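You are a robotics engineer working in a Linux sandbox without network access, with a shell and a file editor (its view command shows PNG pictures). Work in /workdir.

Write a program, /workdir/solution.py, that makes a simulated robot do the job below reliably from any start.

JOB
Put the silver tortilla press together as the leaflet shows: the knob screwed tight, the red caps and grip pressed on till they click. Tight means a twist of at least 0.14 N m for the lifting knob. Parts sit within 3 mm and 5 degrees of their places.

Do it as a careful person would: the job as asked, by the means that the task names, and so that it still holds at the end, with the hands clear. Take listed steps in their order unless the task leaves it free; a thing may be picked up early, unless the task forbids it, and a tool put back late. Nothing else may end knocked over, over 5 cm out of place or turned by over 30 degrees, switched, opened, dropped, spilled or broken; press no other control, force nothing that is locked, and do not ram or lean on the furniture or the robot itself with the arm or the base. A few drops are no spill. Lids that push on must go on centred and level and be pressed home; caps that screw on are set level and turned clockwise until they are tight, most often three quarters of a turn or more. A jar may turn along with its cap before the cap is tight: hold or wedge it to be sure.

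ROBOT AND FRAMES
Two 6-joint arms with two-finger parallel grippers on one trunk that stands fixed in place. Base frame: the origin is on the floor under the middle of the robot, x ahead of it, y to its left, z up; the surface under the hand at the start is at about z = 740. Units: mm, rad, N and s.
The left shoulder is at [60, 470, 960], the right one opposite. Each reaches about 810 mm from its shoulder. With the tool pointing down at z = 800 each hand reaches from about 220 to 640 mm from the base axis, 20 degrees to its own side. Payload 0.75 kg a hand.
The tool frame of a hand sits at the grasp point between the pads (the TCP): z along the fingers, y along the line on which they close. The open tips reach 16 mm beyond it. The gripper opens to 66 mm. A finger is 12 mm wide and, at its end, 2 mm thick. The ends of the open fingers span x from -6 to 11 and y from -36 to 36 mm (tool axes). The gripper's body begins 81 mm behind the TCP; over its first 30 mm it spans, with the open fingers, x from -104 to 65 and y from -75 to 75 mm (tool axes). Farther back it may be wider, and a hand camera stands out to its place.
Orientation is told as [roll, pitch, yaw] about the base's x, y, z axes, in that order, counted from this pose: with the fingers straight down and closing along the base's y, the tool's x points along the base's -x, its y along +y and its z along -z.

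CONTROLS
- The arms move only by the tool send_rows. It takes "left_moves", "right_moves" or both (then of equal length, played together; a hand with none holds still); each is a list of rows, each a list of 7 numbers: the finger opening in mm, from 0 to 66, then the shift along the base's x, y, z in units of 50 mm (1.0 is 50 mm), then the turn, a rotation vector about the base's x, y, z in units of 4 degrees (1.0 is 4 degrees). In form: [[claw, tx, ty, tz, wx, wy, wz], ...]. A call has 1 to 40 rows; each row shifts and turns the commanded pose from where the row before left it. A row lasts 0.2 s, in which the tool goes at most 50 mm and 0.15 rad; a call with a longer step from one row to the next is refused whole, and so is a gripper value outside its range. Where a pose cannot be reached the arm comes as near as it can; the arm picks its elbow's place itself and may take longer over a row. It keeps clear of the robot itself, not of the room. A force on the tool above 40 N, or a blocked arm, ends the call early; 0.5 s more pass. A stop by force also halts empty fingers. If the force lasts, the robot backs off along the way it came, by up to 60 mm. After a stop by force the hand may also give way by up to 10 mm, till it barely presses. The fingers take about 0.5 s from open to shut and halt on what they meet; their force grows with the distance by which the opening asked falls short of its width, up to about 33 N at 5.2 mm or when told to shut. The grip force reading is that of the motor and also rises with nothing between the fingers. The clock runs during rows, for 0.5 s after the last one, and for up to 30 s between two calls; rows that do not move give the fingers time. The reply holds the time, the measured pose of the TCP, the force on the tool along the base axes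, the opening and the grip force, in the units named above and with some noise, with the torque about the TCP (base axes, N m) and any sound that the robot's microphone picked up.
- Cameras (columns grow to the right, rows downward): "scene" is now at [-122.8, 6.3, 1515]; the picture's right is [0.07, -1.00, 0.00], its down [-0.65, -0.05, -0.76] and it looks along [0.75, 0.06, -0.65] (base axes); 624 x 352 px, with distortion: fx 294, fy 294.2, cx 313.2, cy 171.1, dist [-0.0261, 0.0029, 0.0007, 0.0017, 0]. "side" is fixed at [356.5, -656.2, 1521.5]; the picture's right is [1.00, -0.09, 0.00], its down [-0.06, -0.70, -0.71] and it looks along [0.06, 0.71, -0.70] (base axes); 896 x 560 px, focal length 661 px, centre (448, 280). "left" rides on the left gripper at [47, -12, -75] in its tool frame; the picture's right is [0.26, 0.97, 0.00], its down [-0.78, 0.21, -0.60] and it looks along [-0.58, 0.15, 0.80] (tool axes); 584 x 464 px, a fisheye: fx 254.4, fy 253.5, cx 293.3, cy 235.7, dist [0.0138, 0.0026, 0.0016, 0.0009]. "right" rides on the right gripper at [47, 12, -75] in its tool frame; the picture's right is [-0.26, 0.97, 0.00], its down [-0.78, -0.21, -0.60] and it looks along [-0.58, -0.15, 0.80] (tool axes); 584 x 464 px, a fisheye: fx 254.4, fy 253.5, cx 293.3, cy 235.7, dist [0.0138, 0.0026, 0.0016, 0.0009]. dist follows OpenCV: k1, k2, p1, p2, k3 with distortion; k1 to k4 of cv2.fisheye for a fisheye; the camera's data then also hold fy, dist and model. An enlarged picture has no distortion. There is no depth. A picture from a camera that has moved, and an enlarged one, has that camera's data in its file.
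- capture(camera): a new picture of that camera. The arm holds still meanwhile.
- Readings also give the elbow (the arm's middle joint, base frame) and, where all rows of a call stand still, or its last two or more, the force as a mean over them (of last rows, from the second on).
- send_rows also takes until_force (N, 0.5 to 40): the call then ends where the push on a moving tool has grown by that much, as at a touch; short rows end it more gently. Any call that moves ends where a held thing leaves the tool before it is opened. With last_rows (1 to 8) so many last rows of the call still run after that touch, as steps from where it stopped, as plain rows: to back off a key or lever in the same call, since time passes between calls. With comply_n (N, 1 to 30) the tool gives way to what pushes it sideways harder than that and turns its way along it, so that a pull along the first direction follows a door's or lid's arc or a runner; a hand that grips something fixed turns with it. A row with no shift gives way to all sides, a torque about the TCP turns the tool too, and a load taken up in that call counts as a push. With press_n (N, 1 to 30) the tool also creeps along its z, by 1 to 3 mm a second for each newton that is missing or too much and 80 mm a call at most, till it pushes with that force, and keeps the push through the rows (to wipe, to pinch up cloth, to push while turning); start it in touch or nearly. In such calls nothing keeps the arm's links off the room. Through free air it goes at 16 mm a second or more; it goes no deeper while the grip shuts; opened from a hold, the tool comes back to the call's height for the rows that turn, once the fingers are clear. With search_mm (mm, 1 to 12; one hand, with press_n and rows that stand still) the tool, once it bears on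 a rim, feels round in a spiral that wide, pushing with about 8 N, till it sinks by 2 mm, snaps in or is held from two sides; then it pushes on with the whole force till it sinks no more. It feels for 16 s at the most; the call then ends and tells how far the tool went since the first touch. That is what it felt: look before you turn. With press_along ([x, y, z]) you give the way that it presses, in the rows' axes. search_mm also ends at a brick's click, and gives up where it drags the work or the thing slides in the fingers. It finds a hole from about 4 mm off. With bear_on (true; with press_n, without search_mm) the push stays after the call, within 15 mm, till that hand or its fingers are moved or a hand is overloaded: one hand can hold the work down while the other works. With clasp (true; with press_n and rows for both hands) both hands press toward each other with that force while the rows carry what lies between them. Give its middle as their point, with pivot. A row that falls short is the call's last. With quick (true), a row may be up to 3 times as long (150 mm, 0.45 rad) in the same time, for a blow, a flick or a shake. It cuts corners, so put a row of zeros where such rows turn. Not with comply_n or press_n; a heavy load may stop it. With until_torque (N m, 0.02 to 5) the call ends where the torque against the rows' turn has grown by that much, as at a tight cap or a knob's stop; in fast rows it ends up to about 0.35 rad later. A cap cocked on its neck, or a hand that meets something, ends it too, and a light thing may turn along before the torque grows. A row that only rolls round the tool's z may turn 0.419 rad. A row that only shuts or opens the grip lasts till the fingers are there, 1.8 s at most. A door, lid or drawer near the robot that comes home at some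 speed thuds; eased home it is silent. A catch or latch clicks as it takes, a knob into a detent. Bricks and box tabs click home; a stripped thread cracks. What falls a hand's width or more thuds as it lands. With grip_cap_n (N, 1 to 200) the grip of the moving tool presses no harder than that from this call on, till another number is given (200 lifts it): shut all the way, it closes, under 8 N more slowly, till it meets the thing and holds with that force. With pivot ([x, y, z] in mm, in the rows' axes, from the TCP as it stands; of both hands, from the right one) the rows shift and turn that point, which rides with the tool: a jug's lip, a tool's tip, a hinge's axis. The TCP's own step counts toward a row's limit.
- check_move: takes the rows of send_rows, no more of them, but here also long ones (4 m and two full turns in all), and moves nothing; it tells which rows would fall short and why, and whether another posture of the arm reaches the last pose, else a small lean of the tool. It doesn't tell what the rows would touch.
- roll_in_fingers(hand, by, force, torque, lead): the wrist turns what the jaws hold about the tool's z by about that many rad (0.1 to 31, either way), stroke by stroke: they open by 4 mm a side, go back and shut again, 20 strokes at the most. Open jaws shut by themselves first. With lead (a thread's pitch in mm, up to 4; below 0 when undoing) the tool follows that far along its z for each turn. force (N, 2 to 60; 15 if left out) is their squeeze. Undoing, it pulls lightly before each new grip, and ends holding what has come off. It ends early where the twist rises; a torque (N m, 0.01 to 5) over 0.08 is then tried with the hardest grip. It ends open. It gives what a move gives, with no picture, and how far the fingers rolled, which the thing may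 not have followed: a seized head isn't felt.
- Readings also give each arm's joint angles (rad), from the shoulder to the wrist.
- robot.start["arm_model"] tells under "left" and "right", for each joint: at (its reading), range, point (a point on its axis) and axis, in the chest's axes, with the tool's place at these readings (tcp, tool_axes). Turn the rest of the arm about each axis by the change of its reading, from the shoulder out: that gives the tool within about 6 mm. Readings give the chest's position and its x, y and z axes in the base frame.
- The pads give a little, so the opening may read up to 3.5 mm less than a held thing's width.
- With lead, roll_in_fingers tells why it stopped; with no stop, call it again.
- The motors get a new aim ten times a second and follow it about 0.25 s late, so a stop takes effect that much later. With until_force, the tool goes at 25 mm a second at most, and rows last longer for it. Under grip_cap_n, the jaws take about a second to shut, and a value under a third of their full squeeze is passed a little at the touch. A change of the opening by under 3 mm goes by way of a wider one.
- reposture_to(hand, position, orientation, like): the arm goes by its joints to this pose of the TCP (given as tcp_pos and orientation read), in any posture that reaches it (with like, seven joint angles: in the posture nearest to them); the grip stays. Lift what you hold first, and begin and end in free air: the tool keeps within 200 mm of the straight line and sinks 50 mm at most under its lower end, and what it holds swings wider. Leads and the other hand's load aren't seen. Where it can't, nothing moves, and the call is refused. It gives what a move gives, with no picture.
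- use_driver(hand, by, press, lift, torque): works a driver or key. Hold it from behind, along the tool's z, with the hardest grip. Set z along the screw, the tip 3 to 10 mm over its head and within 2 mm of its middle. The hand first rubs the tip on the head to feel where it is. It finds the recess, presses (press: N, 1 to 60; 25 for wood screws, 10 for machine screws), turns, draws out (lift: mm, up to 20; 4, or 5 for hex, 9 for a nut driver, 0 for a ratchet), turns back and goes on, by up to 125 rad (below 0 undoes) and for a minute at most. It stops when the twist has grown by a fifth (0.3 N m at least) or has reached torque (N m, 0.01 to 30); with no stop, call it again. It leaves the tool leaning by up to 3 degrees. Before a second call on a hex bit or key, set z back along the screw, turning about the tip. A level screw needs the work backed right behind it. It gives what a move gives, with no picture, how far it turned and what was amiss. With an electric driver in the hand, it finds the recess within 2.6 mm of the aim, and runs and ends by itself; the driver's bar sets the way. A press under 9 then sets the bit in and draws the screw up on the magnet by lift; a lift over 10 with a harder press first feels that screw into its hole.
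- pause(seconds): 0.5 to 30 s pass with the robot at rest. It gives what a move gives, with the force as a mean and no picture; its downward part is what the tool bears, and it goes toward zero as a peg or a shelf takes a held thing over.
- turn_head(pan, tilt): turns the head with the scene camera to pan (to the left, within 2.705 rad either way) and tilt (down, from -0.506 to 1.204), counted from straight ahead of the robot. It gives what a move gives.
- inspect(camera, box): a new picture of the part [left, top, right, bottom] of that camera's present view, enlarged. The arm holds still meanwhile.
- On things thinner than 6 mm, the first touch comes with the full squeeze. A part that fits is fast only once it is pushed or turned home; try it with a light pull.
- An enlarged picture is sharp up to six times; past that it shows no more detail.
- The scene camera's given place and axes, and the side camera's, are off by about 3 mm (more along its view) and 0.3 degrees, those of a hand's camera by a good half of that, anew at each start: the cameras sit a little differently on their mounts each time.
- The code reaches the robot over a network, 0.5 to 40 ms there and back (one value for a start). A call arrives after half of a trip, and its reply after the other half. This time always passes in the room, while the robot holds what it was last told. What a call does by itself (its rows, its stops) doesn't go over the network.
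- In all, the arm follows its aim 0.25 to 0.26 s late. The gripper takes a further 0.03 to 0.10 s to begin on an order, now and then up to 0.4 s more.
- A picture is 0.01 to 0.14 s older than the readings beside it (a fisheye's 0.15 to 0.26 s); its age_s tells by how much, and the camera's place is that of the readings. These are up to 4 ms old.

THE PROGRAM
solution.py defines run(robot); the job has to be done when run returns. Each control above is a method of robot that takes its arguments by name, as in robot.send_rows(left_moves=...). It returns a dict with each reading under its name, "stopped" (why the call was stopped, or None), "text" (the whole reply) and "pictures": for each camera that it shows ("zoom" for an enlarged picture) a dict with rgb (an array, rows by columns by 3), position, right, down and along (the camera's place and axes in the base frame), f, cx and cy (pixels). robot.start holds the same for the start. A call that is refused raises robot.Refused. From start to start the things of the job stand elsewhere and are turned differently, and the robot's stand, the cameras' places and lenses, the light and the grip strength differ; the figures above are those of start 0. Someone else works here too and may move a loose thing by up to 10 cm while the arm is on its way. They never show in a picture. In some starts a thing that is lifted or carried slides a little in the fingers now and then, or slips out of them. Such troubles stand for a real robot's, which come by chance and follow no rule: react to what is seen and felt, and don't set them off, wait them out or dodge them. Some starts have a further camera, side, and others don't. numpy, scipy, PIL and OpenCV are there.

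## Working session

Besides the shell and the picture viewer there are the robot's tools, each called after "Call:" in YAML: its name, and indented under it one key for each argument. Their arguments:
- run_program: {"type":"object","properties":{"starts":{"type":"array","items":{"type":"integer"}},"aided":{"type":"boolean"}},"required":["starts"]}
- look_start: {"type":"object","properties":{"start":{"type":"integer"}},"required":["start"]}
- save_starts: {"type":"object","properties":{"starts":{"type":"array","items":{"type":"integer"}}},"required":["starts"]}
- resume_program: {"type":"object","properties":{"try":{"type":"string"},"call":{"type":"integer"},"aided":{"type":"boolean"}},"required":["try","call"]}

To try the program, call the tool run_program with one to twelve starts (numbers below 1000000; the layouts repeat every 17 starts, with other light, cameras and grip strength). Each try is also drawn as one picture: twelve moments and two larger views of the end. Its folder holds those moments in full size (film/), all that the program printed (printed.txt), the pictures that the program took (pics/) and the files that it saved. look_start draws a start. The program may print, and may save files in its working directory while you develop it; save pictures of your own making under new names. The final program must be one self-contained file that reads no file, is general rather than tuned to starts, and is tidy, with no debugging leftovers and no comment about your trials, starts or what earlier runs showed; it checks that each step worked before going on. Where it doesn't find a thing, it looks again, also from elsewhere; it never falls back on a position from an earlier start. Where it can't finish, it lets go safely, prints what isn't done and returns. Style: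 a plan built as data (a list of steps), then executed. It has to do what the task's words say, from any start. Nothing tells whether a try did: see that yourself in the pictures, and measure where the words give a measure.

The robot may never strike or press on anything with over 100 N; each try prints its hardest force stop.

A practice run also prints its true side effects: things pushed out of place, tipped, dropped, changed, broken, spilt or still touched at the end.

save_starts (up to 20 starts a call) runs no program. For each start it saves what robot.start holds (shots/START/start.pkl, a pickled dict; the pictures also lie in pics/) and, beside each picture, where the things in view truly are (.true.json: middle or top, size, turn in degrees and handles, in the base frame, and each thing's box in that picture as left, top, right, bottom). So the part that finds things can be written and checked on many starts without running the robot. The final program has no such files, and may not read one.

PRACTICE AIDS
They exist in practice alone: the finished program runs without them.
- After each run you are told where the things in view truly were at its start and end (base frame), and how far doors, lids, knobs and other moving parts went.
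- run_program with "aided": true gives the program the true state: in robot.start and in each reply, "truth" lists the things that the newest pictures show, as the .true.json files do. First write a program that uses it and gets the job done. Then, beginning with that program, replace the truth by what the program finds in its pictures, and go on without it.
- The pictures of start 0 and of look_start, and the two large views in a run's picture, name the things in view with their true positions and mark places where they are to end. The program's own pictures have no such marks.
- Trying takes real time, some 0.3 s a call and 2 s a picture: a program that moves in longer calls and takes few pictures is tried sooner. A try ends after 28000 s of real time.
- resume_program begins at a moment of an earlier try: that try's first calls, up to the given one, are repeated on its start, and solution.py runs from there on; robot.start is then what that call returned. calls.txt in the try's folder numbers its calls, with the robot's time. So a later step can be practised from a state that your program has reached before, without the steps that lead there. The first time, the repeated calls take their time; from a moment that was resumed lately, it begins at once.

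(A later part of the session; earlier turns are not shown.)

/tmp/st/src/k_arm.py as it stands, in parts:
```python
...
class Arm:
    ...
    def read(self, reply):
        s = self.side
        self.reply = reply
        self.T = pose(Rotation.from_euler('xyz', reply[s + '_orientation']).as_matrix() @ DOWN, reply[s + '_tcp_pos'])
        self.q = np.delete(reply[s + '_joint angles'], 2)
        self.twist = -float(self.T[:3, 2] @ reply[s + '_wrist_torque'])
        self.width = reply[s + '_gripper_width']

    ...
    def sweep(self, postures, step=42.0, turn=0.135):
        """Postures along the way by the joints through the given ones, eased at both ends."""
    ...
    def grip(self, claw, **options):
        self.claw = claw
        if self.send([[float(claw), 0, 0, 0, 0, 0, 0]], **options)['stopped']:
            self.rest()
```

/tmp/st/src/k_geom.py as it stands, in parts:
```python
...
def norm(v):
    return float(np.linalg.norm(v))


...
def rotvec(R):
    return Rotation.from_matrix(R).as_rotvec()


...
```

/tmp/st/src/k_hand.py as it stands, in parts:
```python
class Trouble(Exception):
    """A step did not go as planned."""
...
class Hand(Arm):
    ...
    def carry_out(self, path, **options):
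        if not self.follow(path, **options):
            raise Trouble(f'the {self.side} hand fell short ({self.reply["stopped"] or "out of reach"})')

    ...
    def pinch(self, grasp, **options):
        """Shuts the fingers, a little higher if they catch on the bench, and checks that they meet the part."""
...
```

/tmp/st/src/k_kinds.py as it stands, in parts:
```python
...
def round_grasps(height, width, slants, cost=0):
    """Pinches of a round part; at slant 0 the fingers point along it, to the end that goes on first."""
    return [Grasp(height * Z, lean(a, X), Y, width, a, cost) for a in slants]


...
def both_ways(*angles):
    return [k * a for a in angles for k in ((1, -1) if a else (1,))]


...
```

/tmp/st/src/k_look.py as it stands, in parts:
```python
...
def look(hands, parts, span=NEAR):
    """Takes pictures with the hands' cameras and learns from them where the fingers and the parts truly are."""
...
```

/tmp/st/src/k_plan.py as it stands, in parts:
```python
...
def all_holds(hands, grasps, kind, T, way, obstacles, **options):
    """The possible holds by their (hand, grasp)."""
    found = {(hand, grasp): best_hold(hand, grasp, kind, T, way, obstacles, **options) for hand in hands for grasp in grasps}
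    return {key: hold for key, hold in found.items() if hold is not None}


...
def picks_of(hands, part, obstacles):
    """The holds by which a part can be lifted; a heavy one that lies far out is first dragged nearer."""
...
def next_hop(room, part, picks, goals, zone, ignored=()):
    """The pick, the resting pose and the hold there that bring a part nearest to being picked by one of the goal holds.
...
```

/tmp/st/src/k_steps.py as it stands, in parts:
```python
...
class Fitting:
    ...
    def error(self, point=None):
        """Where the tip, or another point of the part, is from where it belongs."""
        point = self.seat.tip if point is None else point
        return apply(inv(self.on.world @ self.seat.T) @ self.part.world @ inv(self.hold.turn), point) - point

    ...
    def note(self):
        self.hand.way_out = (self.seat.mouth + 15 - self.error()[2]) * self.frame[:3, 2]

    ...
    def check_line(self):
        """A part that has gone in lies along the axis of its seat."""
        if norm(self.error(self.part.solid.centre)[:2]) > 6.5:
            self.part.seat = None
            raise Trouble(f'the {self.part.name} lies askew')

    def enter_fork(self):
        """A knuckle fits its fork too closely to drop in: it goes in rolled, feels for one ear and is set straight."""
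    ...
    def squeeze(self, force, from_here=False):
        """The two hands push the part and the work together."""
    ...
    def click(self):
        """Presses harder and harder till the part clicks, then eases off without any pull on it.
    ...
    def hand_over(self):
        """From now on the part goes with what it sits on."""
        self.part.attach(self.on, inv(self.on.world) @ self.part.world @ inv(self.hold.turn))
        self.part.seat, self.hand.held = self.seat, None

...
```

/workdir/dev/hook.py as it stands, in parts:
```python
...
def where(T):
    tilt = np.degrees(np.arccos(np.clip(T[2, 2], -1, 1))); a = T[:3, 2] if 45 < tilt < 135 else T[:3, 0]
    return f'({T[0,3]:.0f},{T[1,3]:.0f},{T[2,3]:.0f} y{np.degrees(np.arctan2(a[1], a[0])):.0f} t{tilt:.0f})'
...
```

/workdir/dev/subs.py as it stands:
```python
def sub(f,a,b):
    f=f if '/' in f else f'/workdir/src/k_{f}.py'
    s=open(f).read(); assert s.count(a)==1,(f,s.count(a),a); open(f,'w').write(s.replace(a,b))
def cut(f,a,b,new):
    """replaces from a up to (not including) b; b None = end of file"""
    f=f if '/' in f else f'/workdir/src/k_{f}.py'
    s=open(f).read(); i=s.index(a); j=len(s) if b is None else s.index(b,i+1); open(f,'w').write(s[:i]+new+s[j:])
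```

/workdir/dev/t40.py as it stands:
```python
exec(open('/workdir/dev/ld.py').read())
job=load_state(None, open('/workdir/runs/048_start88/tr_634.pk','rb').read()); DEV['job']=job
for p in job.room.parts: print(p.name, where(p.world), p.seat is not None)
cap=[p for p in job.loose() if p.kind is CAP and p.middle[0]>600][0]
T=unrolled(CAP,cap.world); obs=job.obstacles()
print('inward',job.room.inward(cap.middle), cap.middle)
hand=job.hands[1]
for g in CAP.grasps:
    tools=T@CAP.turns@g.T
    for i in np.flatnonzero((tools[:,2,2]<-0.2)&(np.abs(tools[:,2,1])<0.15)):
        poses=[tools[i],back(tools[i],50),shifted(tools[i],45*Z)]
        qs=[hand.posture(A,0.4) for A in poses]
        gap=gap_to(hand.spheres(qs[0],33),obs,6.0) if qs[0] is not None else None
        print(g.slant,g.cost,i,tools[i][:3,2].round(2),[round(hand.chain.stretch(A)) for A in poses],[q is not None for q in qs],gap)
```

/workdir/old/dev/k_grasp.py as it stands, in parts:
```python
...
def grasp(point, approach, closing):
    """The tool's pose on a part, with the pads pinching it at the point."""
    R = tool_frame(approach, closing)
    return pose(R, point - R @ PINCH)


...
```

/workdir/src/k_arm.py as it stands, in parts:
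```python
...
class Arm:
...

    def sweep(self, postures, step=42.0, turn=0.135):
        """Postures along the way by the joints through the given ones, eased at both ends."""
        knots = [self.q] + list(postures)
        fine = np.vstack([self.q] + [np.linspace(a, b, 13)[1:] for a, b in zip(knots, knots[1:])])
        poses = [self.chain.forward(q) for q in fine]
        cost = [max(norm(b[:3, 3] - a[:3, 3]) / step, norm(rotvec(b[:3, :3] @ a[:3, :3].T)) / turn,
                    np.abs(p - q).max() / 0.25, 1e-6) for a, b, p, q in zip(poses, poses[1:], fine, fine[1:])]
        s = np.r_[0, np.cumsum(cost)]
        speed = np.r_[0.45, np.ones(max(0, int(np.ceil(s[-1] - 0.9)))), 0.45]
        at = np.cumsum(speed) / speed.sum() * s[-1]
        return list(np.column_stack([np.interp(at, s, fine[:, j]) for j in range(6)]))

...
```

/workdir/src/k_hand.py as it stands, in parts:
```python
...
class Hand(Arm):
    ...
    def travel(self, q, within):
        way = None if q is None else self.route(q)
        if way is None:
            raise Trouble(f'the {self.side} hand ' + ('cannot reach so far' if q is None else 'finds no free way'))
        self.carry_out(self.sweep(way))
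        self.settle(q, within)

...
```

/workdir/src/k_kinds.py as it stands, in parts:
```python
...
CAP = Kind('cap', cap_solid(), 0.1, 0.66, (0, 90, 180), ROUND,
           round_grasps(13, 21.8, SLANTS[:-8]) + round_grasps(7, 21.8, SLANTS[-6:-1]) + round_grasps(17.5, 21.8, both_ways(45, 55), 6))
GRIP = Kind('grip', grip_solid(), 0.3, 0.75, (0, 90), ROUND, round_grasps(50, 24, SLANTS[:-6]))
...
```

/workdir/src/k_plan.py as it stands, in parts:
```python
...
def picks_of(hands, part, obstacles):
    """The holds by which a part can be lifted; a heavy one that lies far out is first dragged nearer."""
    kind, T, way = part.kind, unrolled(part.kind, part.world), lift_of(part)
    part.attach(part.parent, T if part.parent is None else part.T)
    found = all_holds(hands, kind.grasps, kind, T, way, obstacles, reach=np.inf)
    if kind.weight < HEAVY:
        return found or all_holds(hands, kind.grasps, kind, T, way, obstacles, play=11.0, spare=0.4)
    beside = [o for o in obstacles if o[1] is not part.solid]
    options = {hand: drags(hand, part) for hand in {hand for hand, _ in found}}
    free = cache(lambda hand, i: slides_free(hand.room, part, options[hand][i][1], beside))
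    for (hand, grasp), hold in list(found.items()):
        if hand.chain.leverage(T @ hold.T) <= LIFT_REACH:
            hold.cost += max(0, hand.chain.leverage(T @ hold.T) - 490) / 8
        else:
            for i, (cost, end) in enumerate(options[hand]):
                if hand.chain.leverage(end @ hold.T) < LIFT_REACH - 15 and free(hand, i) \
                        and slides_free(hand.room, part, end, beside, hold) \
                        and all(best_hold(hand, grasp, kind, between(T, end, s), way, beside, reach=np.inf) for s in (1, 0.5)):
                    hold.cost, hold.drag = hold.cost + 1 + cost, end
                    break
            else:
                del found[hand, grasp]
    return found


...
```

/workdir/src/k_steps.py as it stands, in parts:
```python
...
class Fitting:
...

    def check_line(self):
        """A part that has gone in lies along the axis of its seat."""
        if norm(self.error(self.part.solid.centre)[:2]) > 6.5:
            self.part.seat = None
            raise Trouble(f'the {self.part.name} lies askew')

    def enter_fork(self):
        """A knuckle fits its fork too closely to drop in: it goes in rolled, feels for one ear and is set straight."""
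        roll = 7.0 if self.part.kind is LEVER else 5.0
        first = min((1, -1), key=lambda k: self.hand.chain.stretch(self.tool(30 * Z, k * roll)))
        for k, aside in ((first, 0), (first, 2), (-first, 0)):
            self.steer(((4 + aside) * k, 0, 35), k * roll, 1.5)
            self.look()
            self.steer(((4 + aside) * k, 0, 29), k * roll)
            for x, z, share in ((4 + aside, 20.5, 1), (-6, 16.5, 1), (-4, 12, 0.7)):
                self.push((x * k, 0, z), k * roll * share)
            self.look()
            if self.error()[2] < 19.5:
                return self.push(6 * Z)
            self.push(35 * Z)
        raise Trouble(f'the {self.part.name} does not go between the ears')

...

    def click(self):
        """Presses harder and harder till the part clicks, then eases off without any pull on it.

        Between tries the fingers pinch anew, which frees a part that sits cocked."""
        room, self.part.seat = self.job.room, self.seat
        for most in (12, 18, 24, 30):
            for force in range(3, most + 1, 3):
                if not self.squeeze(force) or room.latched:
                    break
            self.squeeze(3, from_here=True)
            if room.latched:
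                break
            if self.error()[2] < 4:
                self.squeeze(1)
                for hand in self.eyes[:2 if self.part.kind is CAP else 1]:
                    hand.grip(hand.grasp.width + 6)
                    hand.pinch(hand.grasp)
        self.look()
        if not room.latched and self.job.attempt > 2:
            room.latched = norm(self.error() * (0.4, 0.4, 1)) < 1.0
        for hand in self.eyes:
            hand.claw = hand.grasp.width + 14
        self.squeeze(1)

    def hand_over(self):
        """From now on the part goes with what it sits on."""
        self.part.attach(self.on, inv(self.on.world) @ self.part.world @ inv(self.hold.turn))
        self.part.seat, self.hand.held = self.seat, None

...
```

```bash
cd /workdir; cat dev/subs.py; grep -n 'def cap_solid' -A6 src/k_parts.py; grep -n 'sweep(' src/*.py dev/fake.py; python3 - <<'E'
exec(open('/workdir/dev/subs.py').read())
sub('arm','''    def sweep(self, postures, step=42.0, turn=0.135):
        """Postures along the way by the joints through the given ones, eased at both ends."""
''','''    def sweep(self, postures, laden):
        """Postures along the way by the joints through the given ones, eased at both ends. A laden arm rises slowly."""
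        step, climb = (30.0, 11.0) if laden else (42.0, 42.0)
''')
sub('arm','''        cost = [max(norm(b[:3, 3] - a[:3, 3]) / step, norm(rotvec(b[:3, :3] @ a[:3, :3].T)) / turn,
                    np.abs(p - q).max() / 0.25, 1e-6) for a, b, p, q in zip(poses, poses[1:], fine, fine[1:])]
''','''        cost = [max(norm(b[:3, 3] - a[:3, 3]) / step, (b - a)[2, 3] / climb, norm(rotvec(b[:3, :3] @ a[:3, :3].T)) / 0.135,
                    np.abs(p - q).max() / 0.25, laden * (p - q)[1] / 0.03, 1e-6)
                for a, b, p, q in zip(poses, poses[1:], fine, fine[1:])]
''')
sub('hand','self.carry_out(self.sweep(way))','self.carry_out(self.sweep(way, self.held is not None and self.held.kind.weight > HEAVY))')
sub('plan','''        return found or all_holds(hands, kind.grasps, kind, T, way, obstacles, play=11.0, spare=0.4)
''','''        for roll, spare in ((0.15, 0.4), (0.3, 0.3)):
            found = found or all_holds(hands, kind.grasps, kind, T, way, obstacles, play=11.0, roll=roll, spare=spare)
        return found
''')
sub('kinds','''           round_grasps(13, 21.8, SLANTS[:-8]) + round_grasps(7, 21.8, SLANTS[-6:-1]) + round_grasps(17.5, 21.8, both_ways(45, 55), 6))''',
'''           round_grasps(14, 21.8, SLANTS[:-8]) + round_grasps(7, 21.8, SLANTS[-6:-1])
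           + round_grasps(17.5, 21.8, both_ways(45, 55), 6) + round_grasps(10, 21.8, both_ways(103, 116), 3))''')
E
cat src/k_room.py | sed -n 1,175p
```

```text
def sub(f,a,b):
    f=f if '/' in f else f'/workdir/src/k_{f}.py'
    s=open(f).read(); assert s.count(a)==1,(f,s.count(a),a); open(f,'w').write(s.replace(a,b))
def cut(f,a,b,new):
    """replaces from a up to (not including) b; b None = end of file"""
    f=f if '/' in f else f'/workdir/src/k_{f}.py'
    s=open(f).read(); i=s.index(a); j=len(s) if b is None else s.index(b,i+1); open(f,'w').write(s[:i]+new+s[j:])
64:def cap_solid():
65-    return Solid(1.6, 'red').turned((0, 0, 0), Z, [(0, 10.9, 0.8, 0), (18, 10.9, 1.75, 0)]).done()
66-
67-
68-def grip_solid():
69-    return Solid(2.0, 'red').turned((0, 0, 0), Z, [(0, 11.75, 0.8, 0), (26, 11.92, 0, 0), (52, 12.08, 0, 0), (78, 12.25, 6, 0)]).done()
70-
src/k_arm.py:104:    def sweep(self, postures, step=42.0, turn=0.135):
src/k_hand.py:117:        self.carry_out(self.sweep(way))
def balls(xs, ys, zs, r):
    """Spheres (x, y, z, r) that fill a box."""
    def spread(a, b):
        return np.linspace(a + r, b - r, int(np.ceil((b - a - 2 * r) / (1.4 * r) + 0.9))) if b - a > 2 * r else [(a + b) / 2]
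    return [(x, y, z, r) for x in spread(*xs) for y in spread(*ys) for z in spread(*zs)]


def as_spheres(points, r):
    return np.c_[points, np.full(len(points), r)]


def finger_balls():
    found = []
    for z, r in ((15.5, 1.5), (11, 2), (5, 2.7), (-2, 3.6), (-11, 4.8), (-22, 6.2), (-35, 7.8), (-50, 10), (-66, 12)):
        s = min((17 - z) / 67, 1)
        found += balls((-4.5 - 24.5 * s, 6 + 22 * s), (r + 5.7 * s,) * 2, (z, z), r)
    return np.array(found)


FINGER = finger_balls()
PALM = np.array(balls((-24, 34), (-77, 77), (-102, -76), 13) + balls((-112, -63), (-24, 24), (-142, -93), 12)
                + [(0, 0, z, 34) for z in (-130, -165, -200)] + [(-48, 0, -122, 18)]) + (0, 0, 0, 6)


class Thing(Frame):
    """A part of the job or a piece of the room, at its pose in the room, in a hand or on another part."""

    def __init__(self, name, solid, T=np.eye(4), parent=None):
        super().__init__(T, parent=parent, solid=solid)
        self.name = name

    def attach(self, parent, T=None):
        if T is None:
            T = self.world if parent is None else inv(parent.world) @ self.world
        self.T, self.parent = pose(rot(rotvec(T[:3, :3])), T[:3, 3]), parent

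    def rides_on(self, frame):
        return self.parent is frame or (isinstance(self.parent, Thing) and self.parent.rides_on(frame))


def gap_to(spheres, obstacles, enough=60.0):
    """The least distance between the spheres and the (inverse pose, solid) obstacles."""
    gap = enough
    for back, solid in obstacles:
        p = apply(back, spheres[:, :3])
        near = np.maximum(solid.low - p, p - solid.high).max(1) < gap + spheres[:, 3]
        if near.any():
            gap = min(gap, (-solid.depth(p[near]) - spheres[near, 3]).min())
    return gap


def gap_between(a, b):
    return (cdist(a[:, :3], b[:, :3]) - a[:, 3:] - b[:, 3]).min()


class Part(Thing):
    def __init__(self, kind):
        super().__init__(kind.name, kind.solid)
        self.kind, self.seat, self.missed = kind, None, []
        self.found = self.seen_close = self.fast = False

    @property
    def root(self):
        return self.parent.root if isinstance(self.parent, Part) else self

    @property
    def middle(self):
        return apply(self.world, self.solid.centre)

    def points(self, T=None):
        return apply(self.world if T is None else T, self.kind.points)


def shadow(*points):
    """The convex patch of the floor under the points."""
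    return cv2.convexHull(np.vstack(points)[:, :2].astype(np.float32))


def below(spheres, height):
    """The middles of the spheres that reach below a height, or else of the lowest ones."""
    bottoms = spheres[:, 2] - spheres[:, 3]
    return spheres[bottoms < max(height, bottoms.min() + 10), :3]


def apart(zone, points):
    """The least distance of the points from a list of patches; negative within one."""
    return min([-cv2.pointPolygonTest(patch, (float(x), float(y)), True) for patch in zone for x, y, _ in points] + [1e3])


class Room:
    """Everything that the hands must keep clear of."""

    def __init__(self):
        self.table = Thing('table', block((0, 1200), (-1500, 1500), (600, TABLE)))
        trunk = Solid(300.0).box((-400, 192), (-900, 900), (600, 840)).box((-400, -10), (-250, 250), (840, 1800))
        for y in (-470, 470):
            trunk.rod((60, y, 0), Z, (840, 1000), 70)
        self.trunk = Thing('trunk', trunk.done())
        self.fixed = [self.table, self.trunk]
        self.board = Thing('board', BOARD)
        self.sockets = Thing('sockets', Solid(300.0), parent=self.board)
        for x in (-125, -65):
            self.sockets.solid.rod((x, -350, 0), Z, (BOARD_TOP, 796), 10.5)
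        for y in (200, 300):
            self.sockets.solid.box((-92, -58), (y - 7, y + 7), (BOARD_TOP, 762))
        self.sockets.solid.rod((-124, 154, 0), Z, (BOARD_TOP, 772), 7).done()
        self.parts, self.drift, self.doubt, self.latched = [], np.zeros(3), 9.0, False

    def hear(self, sounds):
        """A part snaps as it goes home, and pops as it comes out again."""
        home, out = max(sounds.rfind('snap'), sounds.rfind('click')), sounds.rfind('pop')
        self.latched = self.latched if home == out else home > out

    def lay_out(self, T):
        """T: the middle of the board at floor level, y along its length. The rest of the bench is laid out by it."""
        self.board.T = T
        leaflet = Solid(300.0).prism((-205, 205), [(-180, TABLE), (-375, TABLE), (-375, 1040), (-345, 1040)], T=turn(90))
        self.fixed[2:] = [self.board, self.sockets] + [Thing(name, solid, np.eye(4), self.board) for name, solid in (
            ('leaflet', leaflet.done()),
            ('wall', block((-800, 600), (585, 900), (0, 2000))), ('back wall', block((380, 900), (-2000, 900), (0, 2000))),
            ('jars', block((-158, -58), (-630, -460), (TABLE, 822))), ('boxes', block((-400, 200), (-1200, -615), (TABLE, 900))))]

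    def shift(self, d):
        """Moves the board and all that stands loose to where the hands see them."""
        self.drift, self.doubt = self.drift + d, max(0.7 * self.doubt, 2.5)
        for thing in [self.board] + [p for p in self.parts if p.parent is None]:
            thing.T = shifted(thing.T, d)

    def obstacles(self, *without):
        """All but the given things and what rides on them."""
        return [(inv(t.world), t.solid) for t in self.fixed + [p for p in self.parts if p.found]
                if not any(t is w or t.rides_on(w) for w in without)]

    def riders(self, part):
        """(pose on the part, solid) of what rides on it."""
        return [(inv(part.world) @ p.world, p.solid) for p in self.parts if p.rides_on(part)]

    def holders(self, kind):
        """The poses in which the board's sockets and rests hold a part of this kind."""
        poses = {PIN: [pose(None, (x, -350, BOARD_TOP)) for x in (-125, -65)],
                 LEVER: [pose(rot(Z * a), (-75, 266 - 94.5 * np.cos(a), 770)) for a in (np.pi, 0)]}
        return [self.board.T @ T for T in poses.get(kind, [])]

    def in_holder(self, kind, T):
        return any(norm(H[:3, 3] - T[:3, 3]) < 14 for H in self.holders(kind))

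    def inward(self, p):
        """How far points lie within the board's edge."""
        return (vec(165, 390) - np.abs(apply(inv(self.board.T), p)[..., :2])).min(-1)

    def on_floor(self, p, radius=0.0):
        """The points of the board or the table under the given ones."""
        return p * (1, 1, 0) + np.where(self.inward(p) > -radius, BOARD_TOP, TABLE)[..., None] * Z

    def places(self, step):
        """A grid over the part of the bench where things of the job may lie."""
        p = apply(self.board.T, grid(X, Y, 570, step))
        x, y, _ = apply(inv(self.board.T), p).T
        return self.on_floor(p[(p[:, 0] > 190) & (x < 215) & (y < 540)])

    def settled(self, kind, T):
        """The pose in which a part at T would rest across the board's edge; None if it does not lie across it."""
        p, middle = apply(T, kind.points), apply(T, kind.solid.centre)
        floor = self.on_floor(p)[:, 2]
        if np.ptp(floor):
            arms = np.c_[(p - middle)[:, :2], np.ones(len(p))]
            lift = linprog(Z, -arms, p[:, 2] - floor, bounds=[(-0.3, 0.3), (-0.3, 0.3), (None, None)]).x
            return pose(rot(np.cross(lift, Z)), middle + lift * Z) @ shifted(T, -middle)

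    def standing(self, T):
        """The base's pose with its feet down, as seen from above the same."""
        flat = pose(rot(Z * np.arctan2(T[1, 0], T[0, 0])), T[:3, 3] * (1, 1, 0))
        z = self.on_floor(apply(flat, FEET), 7.0)[:, 2]
        slope = z @ FEET / (4 * 56 ** 2)
        return shifted(flat @ pose(rot(np.cross(slope, Z))), z.mean() * Z)
```

```bash
cd /workdir; python3 - <<'E'
exec(open('/workdir/dev/subs.py').read())
cut('steps','    def click(self):','    def hand_over(self):','''    def click(self):
        """Presses harder and harder till the part clicks, then eases off without any pull on it.

        A grip that sits cocked is freed by pinching it anew; a cap might fall meanwhile."""
        room, self.part.seat = self.job.room, self.seat
        for most in (12, 18, 24) if self.part.kind is GRIP else (min(18 + 3 * self.job.attempt, 24),):
            if most > 12 and self.part.kind is GRIP:
                self.squeeze(1)
                self.hand.grip(self.hand.grasp.width + 6)
                self.hand.pinch(self.hand.grasp)
            for force in range(3, most + 1, 3):
                if not self.squeeze(force) or room.latched:
                    break
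            self.squeeze(3, from_here=True)
            if room.latched:
                break
        self.look()
        if not room.latched and self.part.kind is CAP and norm(self.error() * (1, 1, 0.6)) > 4.5:
            self.part.seat = None
            raise Trouble('the cap has missed its pin')
        if not room.latched and self.job.attempt > 2:
            room.latched = norm(self.error() * (0.4, 0.4, 1)) < 1.0
        for hand in self.eyes:
            hand.claw = hand.grasp.width + 14
        self.squeeze(1)

''')
E
python3 dev/t40.py | tail -8; cat >> dev/t40.py <<'E'
f=picks_of(job.hands,cap,obs); print([(h.side,g.slant,round(x.cost,1)) for (h,g),x in f.items()])
goals=job.goals(PIVOT_CAP); print([(h.side,g.slant,round(x.cost,1)) for (h,g),x in goals.items()])
import time; t=time.time(); r=next_hop(job.room,cap,f,goals,[]); print(r and (r[0].grasp.slant,where(r[1])),time.time()-t)
E
python3 dev/t40.py | tail -3; cat src/k_look.py
```

```text
45 6 0 [-0.2 -0.7 -0.7] [690, 712, 687] [False, False, False] None
-45 6 12 [-0.2 -0.7 -0.7] [689, 711, 687] [False, False, False] None
55 6 0 [-0.2 -0.6 -0.8] [670, 688, 669] [False, False, False] None
-55 6 12 [-0.2 -0.6 -0.8] [669, 687, 668] [False, False, False] None
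103 3 0 [ 0.1  0.2 -1. ] [573, 570, 574] [True, True, True] 3.3054466704854804
-103 3 12 [ 0.1  0.2 -1. ] [572, 569, 574] [True, True, True] 2.77180725171786
116 3 0 [ 0.1  0.4 -0.9] [554, 547, 555] [True, True, True] -8.779661641198686
-116 3 12 [ 0.1  0.4 -0.9] [554, 547, 554] [True, True, True] -9.699582651444075
[('right', 103, np.float64(5.3)), ('right', -103, np.float64(5.6))]
[('left', 20, np.float64(2.9)), ('left', -20, np.float64(1.8)), ('left', 40, np.float64(0.8)), ('left', -40, np.float64(1.2)), ('left', 48, np.float64(1.7)), ('left', -48, np.float64(2.0))]
(103, '(304,63,751 y60 t90)') 1.858130693435669
NEAR, FAR, LOST = 3.0, 15.0, 32.0
IN_FINGERS = (2.5, 1.0, 2.5, 0.03, 0.12, 0.03)


def slack(part, room, shift, span):
    """A frame at the point about which the part would turn, as loose as its pose is in doubt."""
    if isinstance(part.parent, Part):
        tip = pose(None, part.seat.tip)
        frame = Frame(part.T @ tip, part.seat.play, part.parent)
        frame.start = part.seat.T @ tip
        return frame
    if part.parent is not None:
        return Frame(pose(None, PINCH), IN_FINGERS, part.parent)
    spread = vec(3, 3, 1, 0.012, 0.012, 0.04) if span == NEAR else vec(4, 4, 1.5, 0.03, 0.03, min(7 / part.solid.radius, 0.2))
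    spread[5] *= not part.kind.round or abs(part.T[2, 2]) < 0.9
    frame = Frame(pose(None, part.middle), spread, shift)
    if part.kind is BASE:
        frame.start = room.standing(part.T) @ inv(part.T) @ frame.T
    return frame


def swings(part, hands):
    """The turns with which a part is sought by the hand that carries it and by any other: it may have swivelled
    between the fingers, or on what it stands on."""
    step, held, pads = 7 / part.solid.radius, any(hand.held is part for hand in hands), part.parent.world[:3, 1]
    options = (int(0.42 / step), pads), (int(step < 0.2 and (part.kind.round or not held)), pads if held else Z)
    return [[k * step * axis for k in range(-count, count + 1)] for count, axis in options]


def rummage(shots, part, blockers):
    """Finds a part that sits loose in its seat: a pin may have slid out, the lever along its bar and aside."""
    frame, found = part.parent, []
    frame.T = frame.start
    along, first, last, yaws = (Y, -22, 22, np.arange(-4, 5) * 0.015) if part.kind is LEVER else (Z, -1, 55, [0.0])
    slides, axes = np.arange(first, last, 0.5), frame.world[:3, :3]
    for yaw in yaws:
        trial = swung(part, yaw * axes[:, 2])
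        scores = sum(sweep_scores(view, Frame(camera.world), trial, blockers, np.outer(slides, axes @ along), 1)
                     for view, camera in shots) - 0.002 * np.minimum(np.abs(slides), 25)
        found.append((scores.max(), slides[scores.argmax()], yaw))
    _, slide, yaw = max(found)
    frame.T = frame.start = frame.T @ pose(rot(yaw * Z), slide * along)


def align(shots, hands, parts, span, floor):
    """Fits the hands, the parts and all that is joined to them to the pictures.

    Gives how well the parts show, 1 being a sure sighting; under the floor, the fit is undone."""
    room, both = hands[0].room, (hands[0], hands[0].other)
    bodies = [p for p in room.parts if any(p.root is q.root for q in parts)]
    before = [(f, f.parent, f.T) for f in bodies + [h.tool for h in hands]]
    shift = Frame(np.eye(4), (room.doubt, room.doubt, 0, 0, 0, 0) if span == LOST else None)
    frames = [slack(p, room, shift, span) for p in bodies]
    for part, frame in zip(bodies, frames):
        part.attach(frame)
    for hand in both:
        hand.tool.start, hand.tool.spread = hand.tool.T, np.repeat(hand.doubt, 3) if hand in hands else None
    blockers = [p for p in room.parts if p.found and p not in bodies] + both[0].shapes() + both[1].shapes() + [room.sockets]
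    if span == NEAR:
        fit(shots, bodies, blockers, NEAR + 1)
    else:
        sought = [p for p in bodies if (p in parts or p.solid.radius > 60) and p.seat is not LEVER_SEAT]
        track(shots, bodies, blockers, {p: swings(p, both) for p in sought}, span)
    for part in (p for p in parts if p.kind in (LEVER, PIN) and isinstance(p.parent.parent, Part)):
        rummage(shots, part, [b for b in bodies + blockers if b is not part])
        fit(shots, bodies, blockers, 1.0)
    drift, shift.T = shift.T[:3, 3] * (1, 1, 0), np.eye(4)
    for part, (_, parent, _) in zip(bodies, before):
        part.attach(parent)
    quality = min(p.score / p.kind.score for p in parts)
    if quality < floor:
        for frame, _, T in before:
            frame.T = T
    elif span == LOST and any(p.root.parent is None for p in parts):
        room.shift(drift)
    return quality


def true_view(shot):
    view, camera = shot
    view.T = camera.world
    return view


def check_stance(hand, part, view, seen):
    """From close by, makes sure that a red or dark part lies the way round that it was taken to."""
    if not (seen and part.seen_close):
        best = examine(view, hand.room, part, part.T, hand.shapes())
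        if part.kind is GRIP and best.T[:3, 2] @ part.T[:3, 2] < -0.5:
            best.T = turned_over(best)
        part.seen_close = max(best.score, seen * part.score) > 0.75 * part.kind.score
        if part.seen_close and (not seen or best.score > part.score - 0.03 and best.T[:3, 2] @ part.T[:3, 2] < 0.85):
            part.T = best.T
            raise Trouble(f'the {part.name} lies another way round')
    if seen and part.kind is CAP and upside_down(view, part):
        part.T, part.seen_close = turned_over(part), True
        raise Trouble('the cap lies with its ends swapped')


def look(hands, parts, span=NEAR):
    """Takes pictures with the hands' cameras and learns from them where the fingers and the parts truly are."""
    reply = hands[0].robot.pause(seconds=0.5)
    for hand in hands:
        hand.read(reply)
        if hand.held is not None and not hand.feels():
            raise Trouble(f'the {hand.held.name} is no longer in the fingers')
    shots, floor, seen = [hand.shot() for hand in hands], 0.6, False
    for s, enough in ((NEAR, 0.75), (FAR, 0.6), (LOST, 0.6)):
        if s >= span:
            quality = align(shots, hands, parts, s, floor)
            if quality >= floor:
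                floor, seen = quality + 0.1, True
            if floor >= enough + 0.1:
                break
    part = parts[0]
    if part.parent is None and part.seat is None:
        if part.solid.tone != 'any':
            check_stance(hands[0], part, true_view(shots[0]), seen)
        part.missed = [] if seen else part.missed + [part.middle]
    if not seen:
        raise Unseen(f'the {min(parts, key=lambda p: p.score / p.kind.score).name} is not where it should be')
    for hand in hands:
        if hand.held in parts:
            hand.true_lens()
        if parts != [hand.held]:
            hand.doubt = vec(2.0, 0.015)
```

```bash
cd /workdir; python3 - <<'E'
exec(open('/workdir/dev/subs.py').read())
cut('steps','    def click(self):','    def hand_over(self):','''    def press(self, most):
        """Presses harder and harder till the part clicks, then eases off without any pull on it."""
        for force in range(3, most + 1, 3):
            if not self.squeeze(force) or self.job.room.latched:
                break
        self.squeeze(3, from_here=True)

    def click(self):
        """Presses the part home. A grip that sits cocked is freed by pinching it anew; a cap might fall meanwhile."""
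        room, cap, self.part.seat = self.job.room, self.part.kind is CAP, self.seat
        self.press(min(18 + 3 * self.job.attempt, 24) if cap else 12)
        for most in (18, 24, 27):
            if room.latched or cap:
                break
            if self.error()[2] < 4:
                self.squeeze(1)
                self.hand.grip(self.hand.grasp.width + 6)
                self.hand.pinch(self.hand.grasp)
            self.press(most)
        self.look()
        if cap and not room.latched:
            self.check_line(4.0, 7.0)
        if not room.latched and self.job.attempt > 2:
            room.latched = norm(self.error() * (0.4, 0.4, 1)) < 1.0
        for hand in self.eyes:
            hand.claw = hand.grasp.width + 14
        self.squeeze(1)

''')
cut('steps','    def check_line(self):','    def enter_fork(self):','''    def check_line(self, aside=6.5, depth=np.inf):
        """A part that has gone in lies along the axis of its seat."""
        if norm(self.error(self.part.solid.centre)[:2]) > aside or self.error()[2] > depth:
            self.part.seat = None
            self.note()
            raise Trouble(f'the {self.part.name} lies askew')

''')
E
cat src/k_geom.py src/k_cam.py src/k_solid.py
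```

```text
from contextlib import suppress
from functools import cache

import cv2
import numpy as np
from scipy.optimize import linprog
from scipy.spatial import ConvexHull
from scipy.spatial.distance import cdist
from scipy.spatial.transform import Rotation

X, Y, Z = np.eye(3)
DOWN = np.diag([-1.0, 1.0, -1.0])


def vec(*a):
    return np.array(a, float)


def unit(v):
    v = np.asarray(v, float)
    return v / (np.linalg.norm(v, axis=-1, keepdims=True) + 1e-12)


def norm(v):
    return float(np.linalg.norm(v))


def rot(w):
    x, y, z = w
    a = (x * x + y * y + z * z) ** 0.5
    if a < 1e-12:
        return np.eye(3)
    k = np.array([[0, -z, y], [z, 0, -x], [-y, x, 0]]) / a
    return np.eye(3) + np.sin(a) * k + (1 - np.cos(a)) * k @ k


def rotvec(R):
    return Rotation.from_matrix(R).as_rotvec()


def pose(R=None, p=(0, 0, 0)):
    T = np.eye(4)
    if R is not None:
        T[:3, :3] = R
    T[:3, 3] = p
    return T


def inv(T):
    return pose(T[:3, :3].T, -T[:3, :3].T @ T[:3, 3])


def apply(T, p):
    return np.asarray(p, float) @ T[:3, :3].T + T[:3, 3]


def shifted(T, d):
    return pose(T[:3, :3], T[:3, 3] + d)


def back(T, distance):
    return shifted(T, -distance * T[:3, 2])


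def between(A, B, share):
    return pose(rot(share * rotvec(B[:3, :3] @ A[:3, :3].T)) @ A[:3, :3], A[:3, 3] + share * (B[:3, 3] - A[:3, 3]))


def tool_frame(z, y):
    z = unit(z)
    y = unit(y - (y @ z) * z)
    return np.column_stack([np.cross(y, z), y, z])


def wrap(a):
    return (a + np.pi) % (2 * np.pi) - np.pi
BENCH_TINT = vec(1.03, 1.0, 0.87)


def white_balance(pic):
    """The gains that take a camera's colour cast away, from a picture that is mostly bench and wall."""
    c = cv2.blur(pic['rgb'], (5, 5)).reshape(-1, 3).astype(float)
    c = c[(c.min(1) > 50) & (c.max(1) < 240) & (c.max(1) < 1.7 * c.min(1))]
    return BENCH_TINT / np.median(c / c[:, 1:2], 0) if len(c) > 1000 else np.ones(3)


class View:
    """A picture with its camera: projects points of the base frame and casts rays."""

    def __init__(self, pic, gains=1.0):
        self.rgb = np.minimum(pic['rgb'] * gains, 255).astype(np.uint8)
        self.height, self.width = self.rgb.shape[:2]
        u, _, vt = np.linalg.svd(np.column_stack([pic['right'], pic['down'], pic['along']]))
        self.T = pose(u @ vt, pic['position'])
        self.f = vec(pic['f'], pic.get('fy', pic['f']))
        self.c = vec(pic['cx'], pic['cy']) - 0.5
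        self.model = pic.get('model') if pic.get('dist') is not None else None
        self.dist = np.array(pic['dist'], float) if self.model else None
        self.levels = {}

    def level(self, n, tone='any'):
        """The picture halved n times, as colours with the dark tones spread or as the strength of one tone."""
        if (n, tone) not in self.levels:
            if n:
                image = cv2.pyrDown(self.level(n - 1, tone))
            elif tone == 'red':
                c = self.level(0)
                image = 1.5 * np.clip(c[..., 0] - np.maximum(c[..., 1], c[..., 2]), 0, 90)
            elif tone == 'dark':
                image = -1.5 * self.level(0).max(-1)
            else:
                image = 16 * np.sqrt(cv2.GaussianBlur(self.rgb.astype(np.float32), (0, 0), 0.8) + 8)
            self.levels[n, tone] = image
        return self.levels[n, tone]

    def edge_maps(self, n, tone):
        """For sixteen directions of an edge's normal, how much each pixel of a level looks like such an edge."""
        if ('edges', n, tone) not in self.levels:
            image = self.level(n, tone)
            gx, gy = (np.atleast_3d(cv2.Sobel(image, -1, k, 1 - k) / 8) for k in (1, 0))
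            slopes = [np.cos(a) * gx + np.sin(a) * gy for a in np.arange(16, dtype=np.float32) * np.float32(np.pi / 8)]
            sizes = [np.linalg.norm(g, axis=-1) for g in slopes[:8]]
            maps = []
            for k, slope in enumerate(slopes):
                clean = np.maximum(sizes[k % 8] - 1.2 * sizes[(k + 4) % 8], 0) ** 2
                clean *= tone == 'any' or slope[..., 0] < 0
                edge = clean / (clean + (25.0 if tone == 'any' else 100.0))
                maps.append(cv2.GaussianBlur(edge, (0, 0), 0.8) - 0.8 * cv2.GaussianBlur(edge, (0, 0), 5))
            self.levels['edges', n, tone] = np.array(maps)
        return self.levels['edges', n, tone]

    def pixels(self, q):
        """Pixels of points given in the camera's frame."""
        if self.model == 'fisheye':
            r = np.hypot(q[..., 0], q[..., 1]) + 1e-9
            t = np.arctan2(r, q[..., 2])
            k, t2 = self.dist, t * t
            xy = q[..., :2] * (t * (1 + t2 * (k[0] + t2 * (k[1] + t2 * (k[2] + t2 * k[3])))) / r)[..., None]
        else:
            xy = q[..., :2] / np.maximum(q[..., 2:], 1e-3)
            if self.model:
                k1, k2, p1, p2, k3 = self.dist
                x, y = xy[..., 0], xy[..., 1]
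                r2 = np.minimum(x * x + y * y, 4.0)
                g = 1 + r2 * (k1 + r2 * (k2 + r2 * k3))
                xy = np.stack([x * g + 2 * p1 * x * y + p2 * (r2 + 2 * x * x),
                               y * g + p1 * (r2 + 2 * y * y) + 2 * p2 * x * y], -1)
        return xy * self.f + self.c

    def project(self, p):
        return self.pixels(apply(inv(self.T), p))

    def rays(self, uv):
        xy = (np.asarray(uv, float) - self.c) / self.f
        if self.model == 'fisheye':
            td = np.linalg.norm(xy, axis=-1, keepdims=True) + 1e-9
            k, t = self.dist, td
            for _ in range(6):
                t2 = t * t
                t = td / (1 + t2 * (k[0] + t2 * (k[1] + t2 * (k[2] + t2 * k[3]))))
            q = np.concatenate([xy / td * np.sin(t), np.cos(t)], -1)
        else:
            q = np.concatenate([xy, np.ones(xy.shape[:-1] + (1,))], -1)
            for _ in range(6 if self.model else 0):
                q[..., :2] += xy - (self.pixels(q) - self.c) / self.f
        return unit(q) @ self.T[:3, :3].T

    def on_level(self, uv, z):
        d = self.rays(uv)
        return self.T[:3, 3] + d * ((z - self.T[2, 3]) / d[..., 2])[..., None]

    def inside(self, uv, margin=0):
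        lit = self.model != 'fisheye' or np.linalg.norm(uv - self.c, axis=-1) < self.width / 2 - 6 - margin
        return lit & (uv >= margin).all(-1) & (uv <= vec(self.width, self.height) - 1 - margin).all(-1)

    def sample(self, image, uv):
        uv = uv.astype(np.float32)
        return cv2.remap(image, uv[..., 0], uv[..., 1], cv2.INTER_LINEAR, borderMode=cv2.BORDER_REPLICATE)
def across(a):
    u = unit(np.cross(a, X if abs(a[0]) < 0.8 else Y))
    return u, np.cross(a, u)


class Solid:
    """A part as a union of convex hulls and turned pieces, with the edges that a camera sees of it."""

    def __init__(self, step, tone='any'):
        self.step, self.tone = step, tone
        self.hulls, self.rods, self.cones, self.rows, self.corners = [], [], [], [], []

    def _edge(self, p, t, n1, n2, fillet, inner):
        """inner: weight of the edge where it is not on the outline."""
        tail = np.tile([fillet, inner], (len(p), 1))
        self.rows.append(np.hstack([p] + [np.broadcast_to(a, p.shape) for a in (t, n1, n2)] + [tail]))

    def hull(self, points, fillet=0.0, inner=1.0):
        h = ConvexHull(points)
        eq = h.equations
        self.corners += list(h.points)
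        self.hulls.append(eq[np.sort(np.unique(eq.round(3) + 0.0, axis=0, return_index=True)[1])])
        seen = {}
        for i, around in enumerate(h.neighbors):
            for j in around:
                if eq[i, :3] @ eq[j, :3] < 0.995:
                    pair = sorted((eq[i, :3], eq[j, :3]), key=lambda n: n @ (1.0, 0.37, 0.11))
                    seen[tuple(sorted(set(h.simplices[i]) & set(h.simplices[j])))] = pair
        for (a, b), (n1, n2) in sorted(seen.items()):
            a, b = h.points[a], h.points[b]
            n = int(norm(b - a) / self.step + 0.63)
            if n:
                self._edge(a + np.outer((np.arange(n) + 0.5) / n, b - a), unit(b - a), n1, n2, fillet, inner)
        return self

    def box(self, xs, ys, zs, fillet=0.0, inner=1.0, T=np.eye(4)):
        return self.hull(apply(T, [(x, y, z) for x in xs for y in ys for z in zs]), fillet, inner)

    def prism(self, xs, outline, fillet=0.0, inner=1.0, T=np.eye(4)):
        return self.hull(apply(T, [(x, y, z) for x in xs for y, z in outline]), fillet, inner)

    def _circle(self, axis, r):
        u, v = across(axis)
        n = max(14, int(2 * np.pi * r / self.step + 0.37))
        a = (np.arange(n)[:, None] + 0.31) * 2 * np.pi / n
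        return np.cos(a) * u + np.sin(a) * v, np.cos(a) * v - np.sin(a) * u

    def turned(self, origin, axis, profile):
        """profile: (height, radius, fillet, inner) of each corner, in rising height."""
        origin = np.array(origin, float)
        line = [(profile[0][0], 0.0)] + [c[:2] for c in profile] + [(profile[-1][0], 0.0)]
        normals = [unit([a[1] - b[1], b[0] - a[0]]) for a, b in zip(line, line[1:])]
        for i, (h, r, fillet, inner) in enumerate(profile):
            out, along = self._circle(axis, r)
            n1, n2 = (n[0] * axis + n[1] * out for n in normals[i:i + 2])
            self._edge(origin + h * axis + r * out, along, n1, n2, fillet, inner)
        for a, b in zip(profile, profile[1:]):
            if b[0] > a[0]:
                top, radius = b[0] - 0.5 * max(b[2] - 2, 0), min(a[1], b[1]) - 0.25 * max(a[2], b[2])
                self.rods.append([*origin, *axis, a[0], top, radius])
                self.cones.append((origin, axis, a, b, self.step))
        return self

    def rod(self, origin, axis, heights, r, fillet=0.0, inner=1.0):
        return self.turned(origin, axis, [(h, r, fillet, inner) for h in heights])

    def ring(self, centre, normal, r, inner=1.0):
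        """A circle drawn on a face, such as the mouth of a hole."""
        out, along = self._circle(normal, r)
        self._edge(centre + r * out, along, normal, normal, 0.0, inner)
        return self

    def crease(self, a, b, normal):
        """A straight line where two pieces meet in a hollow."""
        self._edge(np.linspace(a, b, int(norm(b - a) / self.step) + 1), unit(b - a), normal, normal, 0.0, 1.0)
        return self

    def done(self):
        """Packs the pieces and drops the edges that are buried or lie flush in the union."""
        most = max([len(h) for h in self.hulls] + [1])
        self.planes = np.array([np.vstack([h] + [h[:1]] * (most - len(h))) for h in self.hulls]).reshape(-1, most, 4)
        self.rods = np.array(self.rods).reshape(-1, 9)
        self.every = rows = np.vstack(self.rows)
        p, t, n1, n2 = (rows[:, i:i + 3] for i in (0, 3, 6, 9))
        mark = (n1 * n2).sum(1) > 0.9999
        probes = [p + 0.4 * n + 1.2 * np.cross(n, t) * np.sign((np.cross(n, t) * m).sum(1))[:, None]
                  for n, m in ((n1, n2), (n2, n1))]
        flush = np.any([self.depth(q - 0.8 * n) > 0 for q, n in zip(probes, (n1, n2))], 0)
        buried = self.depth(p + 0.5 * unit(n1 + n2)) > 0
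        self.keep = ~buried & (mark | ~flush)
        self.edges = rows[self.keep]
        self.low, self.high = np.min([*p, *self.corners], 0), np.max([*p, *self.corners], 0)
        self.centre = (self.low + self.high) / 2
        self.radius = np.linalg.norm(p - self.centre, axis=1).max()
        return self

    def _radial(self, p):
        d = p[:, None] - self.rods[:, :3]
        h = (d * self.rods[:, 3:6]).sum(-1)
        return h, d - h[..., None] * self.rods[:, 3:6]

    def depth(self, p):
        """How deep the points lie in the part; outside, minus about their distance from it."""
        inside = [-(np.einsum('hkc,nc->nhk', self.planes[..., :3], p) + self.planes[..., 3]).max(-1)]
        h, out = self._radial(p)
        inside.append(np.minimum(np.minimum(h - self.rods[:, 6], self.rods[:, 7] - h),
                                 self.rods[:, 8] - np.linalg.norm(out, axis=-1)))
        return np.hstack(inside).max(1)

    def hides(self, p, eye, shrink=0.45):
        """Whether the part lies between each point and the eye."""
        hidden = np.zeros(len(p), bool)
        if len(self.planes):
            flat = self.planes.reshape(-1, 4)
            a = (p @ flat[:, :3].T + flat[:, 3] + shrink).reshape(len(p), *self.planes.shape[:2])
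            b = self.planes[..., :3] @ eye + self.planes[..., 3] + shrink
            t = a / (a - b + 1e-9)
            enter = np.where(a > 0, np.where(b > 0, 2.0, t), 0.0).max(-1)
            leave = np.where((a <= 0) & (b > 0), t, 1.0).min(-1)
            hidden |= (enter < leave).any(1)
        if len(self.rods):
            h, out = self._radial(p)
            h1, out1 = self._radial(eye[None])
            d = out1 - out
            a, b = (d * d).sum(-1) + 1e-9, (d * out).sum(-1)
            root = b * b - a * ((out * out).sum(-1) - (self.rods[:, 8] - shrink) ** 2)
            span = np.sqrt(np.maximum(root, 0))
            t0, t1 = ((self.rods[:, k] + s - h) / (h1 - h + 1e-9) for k, s in ((6, shrink), (7, -shrink)))
            enter = np.maximum(np.maximum((-b - span) / a, np.minimum(t0, t1)), 0)
            leave = np.minimum(np.minimum((-b + span) / a, np.maximum(t0, t1)), 1)
            hidden |= (enter < leave).any(1)
        return hidden

    def outline(self, eye):
        """Edge points as seen from the eye, with tangents, weights and, on the outline, outward normals."""
        e = self.edges
        p, t, n1, n2, fillet = e[:, :3], e[:, 3:6], e[:, 6:9], e[:, 9:12], e[:, 12:13]
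        look = unit(eye - p)
        f1, f2 = (n1 * look).sum(1), (n2 * look).sum(1)
        rim = (f1 * f2 < 0)[:, None]
        side = unit(np.cross(t, look))
        side *= np.sign((side * (n1 + n2)).sum(1))[:, None]
        core = p - fillet * (n1 + n2) / (1.0 + (n1 * n2).sum(1))[:, None]
        found = [np.hstack([core + fillet * np.where(rim, side, unit(n1 + n2)), t, side * rim,
                            np.where(rim, 1.0, e[:, 13:]) * (np.maximum(f1, f2) > 0.08)[:, None]])]
        for origin, axis, a, b, step in self.cones:
            n = int((b[0] - a[0] - a[2] - b[2]) / step + 0.63)
            if n < 1:
                continue
            d = eye - origin
            flat = d - (d @ axis) * axis
            slope = (b[1] - a[1]) / (b[0] - a[0])
            c = (a[1] + slope * (d @ axis - a[0])) / (norm(flat) + 1e-9)
            h = a[0] + a[2] + (np.arange(n)[:, None] + 0.5) / n * (b[0] - a[0] - a[2] - b[2])
            u = unit(flat)
            w = vec(axis[1] * u[2] - axis[2] * u[1], axis[2] * u[0] - axis[0] * u[2], axis[0] * u[1] - axis[1] * u[0])
            for sign in (1, -1):
                out = c * u + sign * np.sqrt(max(1 - c * c, 0)) * w
                row = np.empty((n, 10))
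                row[:, :3] = origin + h * axis + (a[1] + slope * (h - a[0])) * out
                row[:, 3:] = [*unit(axis + slope * out), *unit(out - slope * axis), abs(c) < 0.97]
                found.append(row)
        return np.vstack(found)
```

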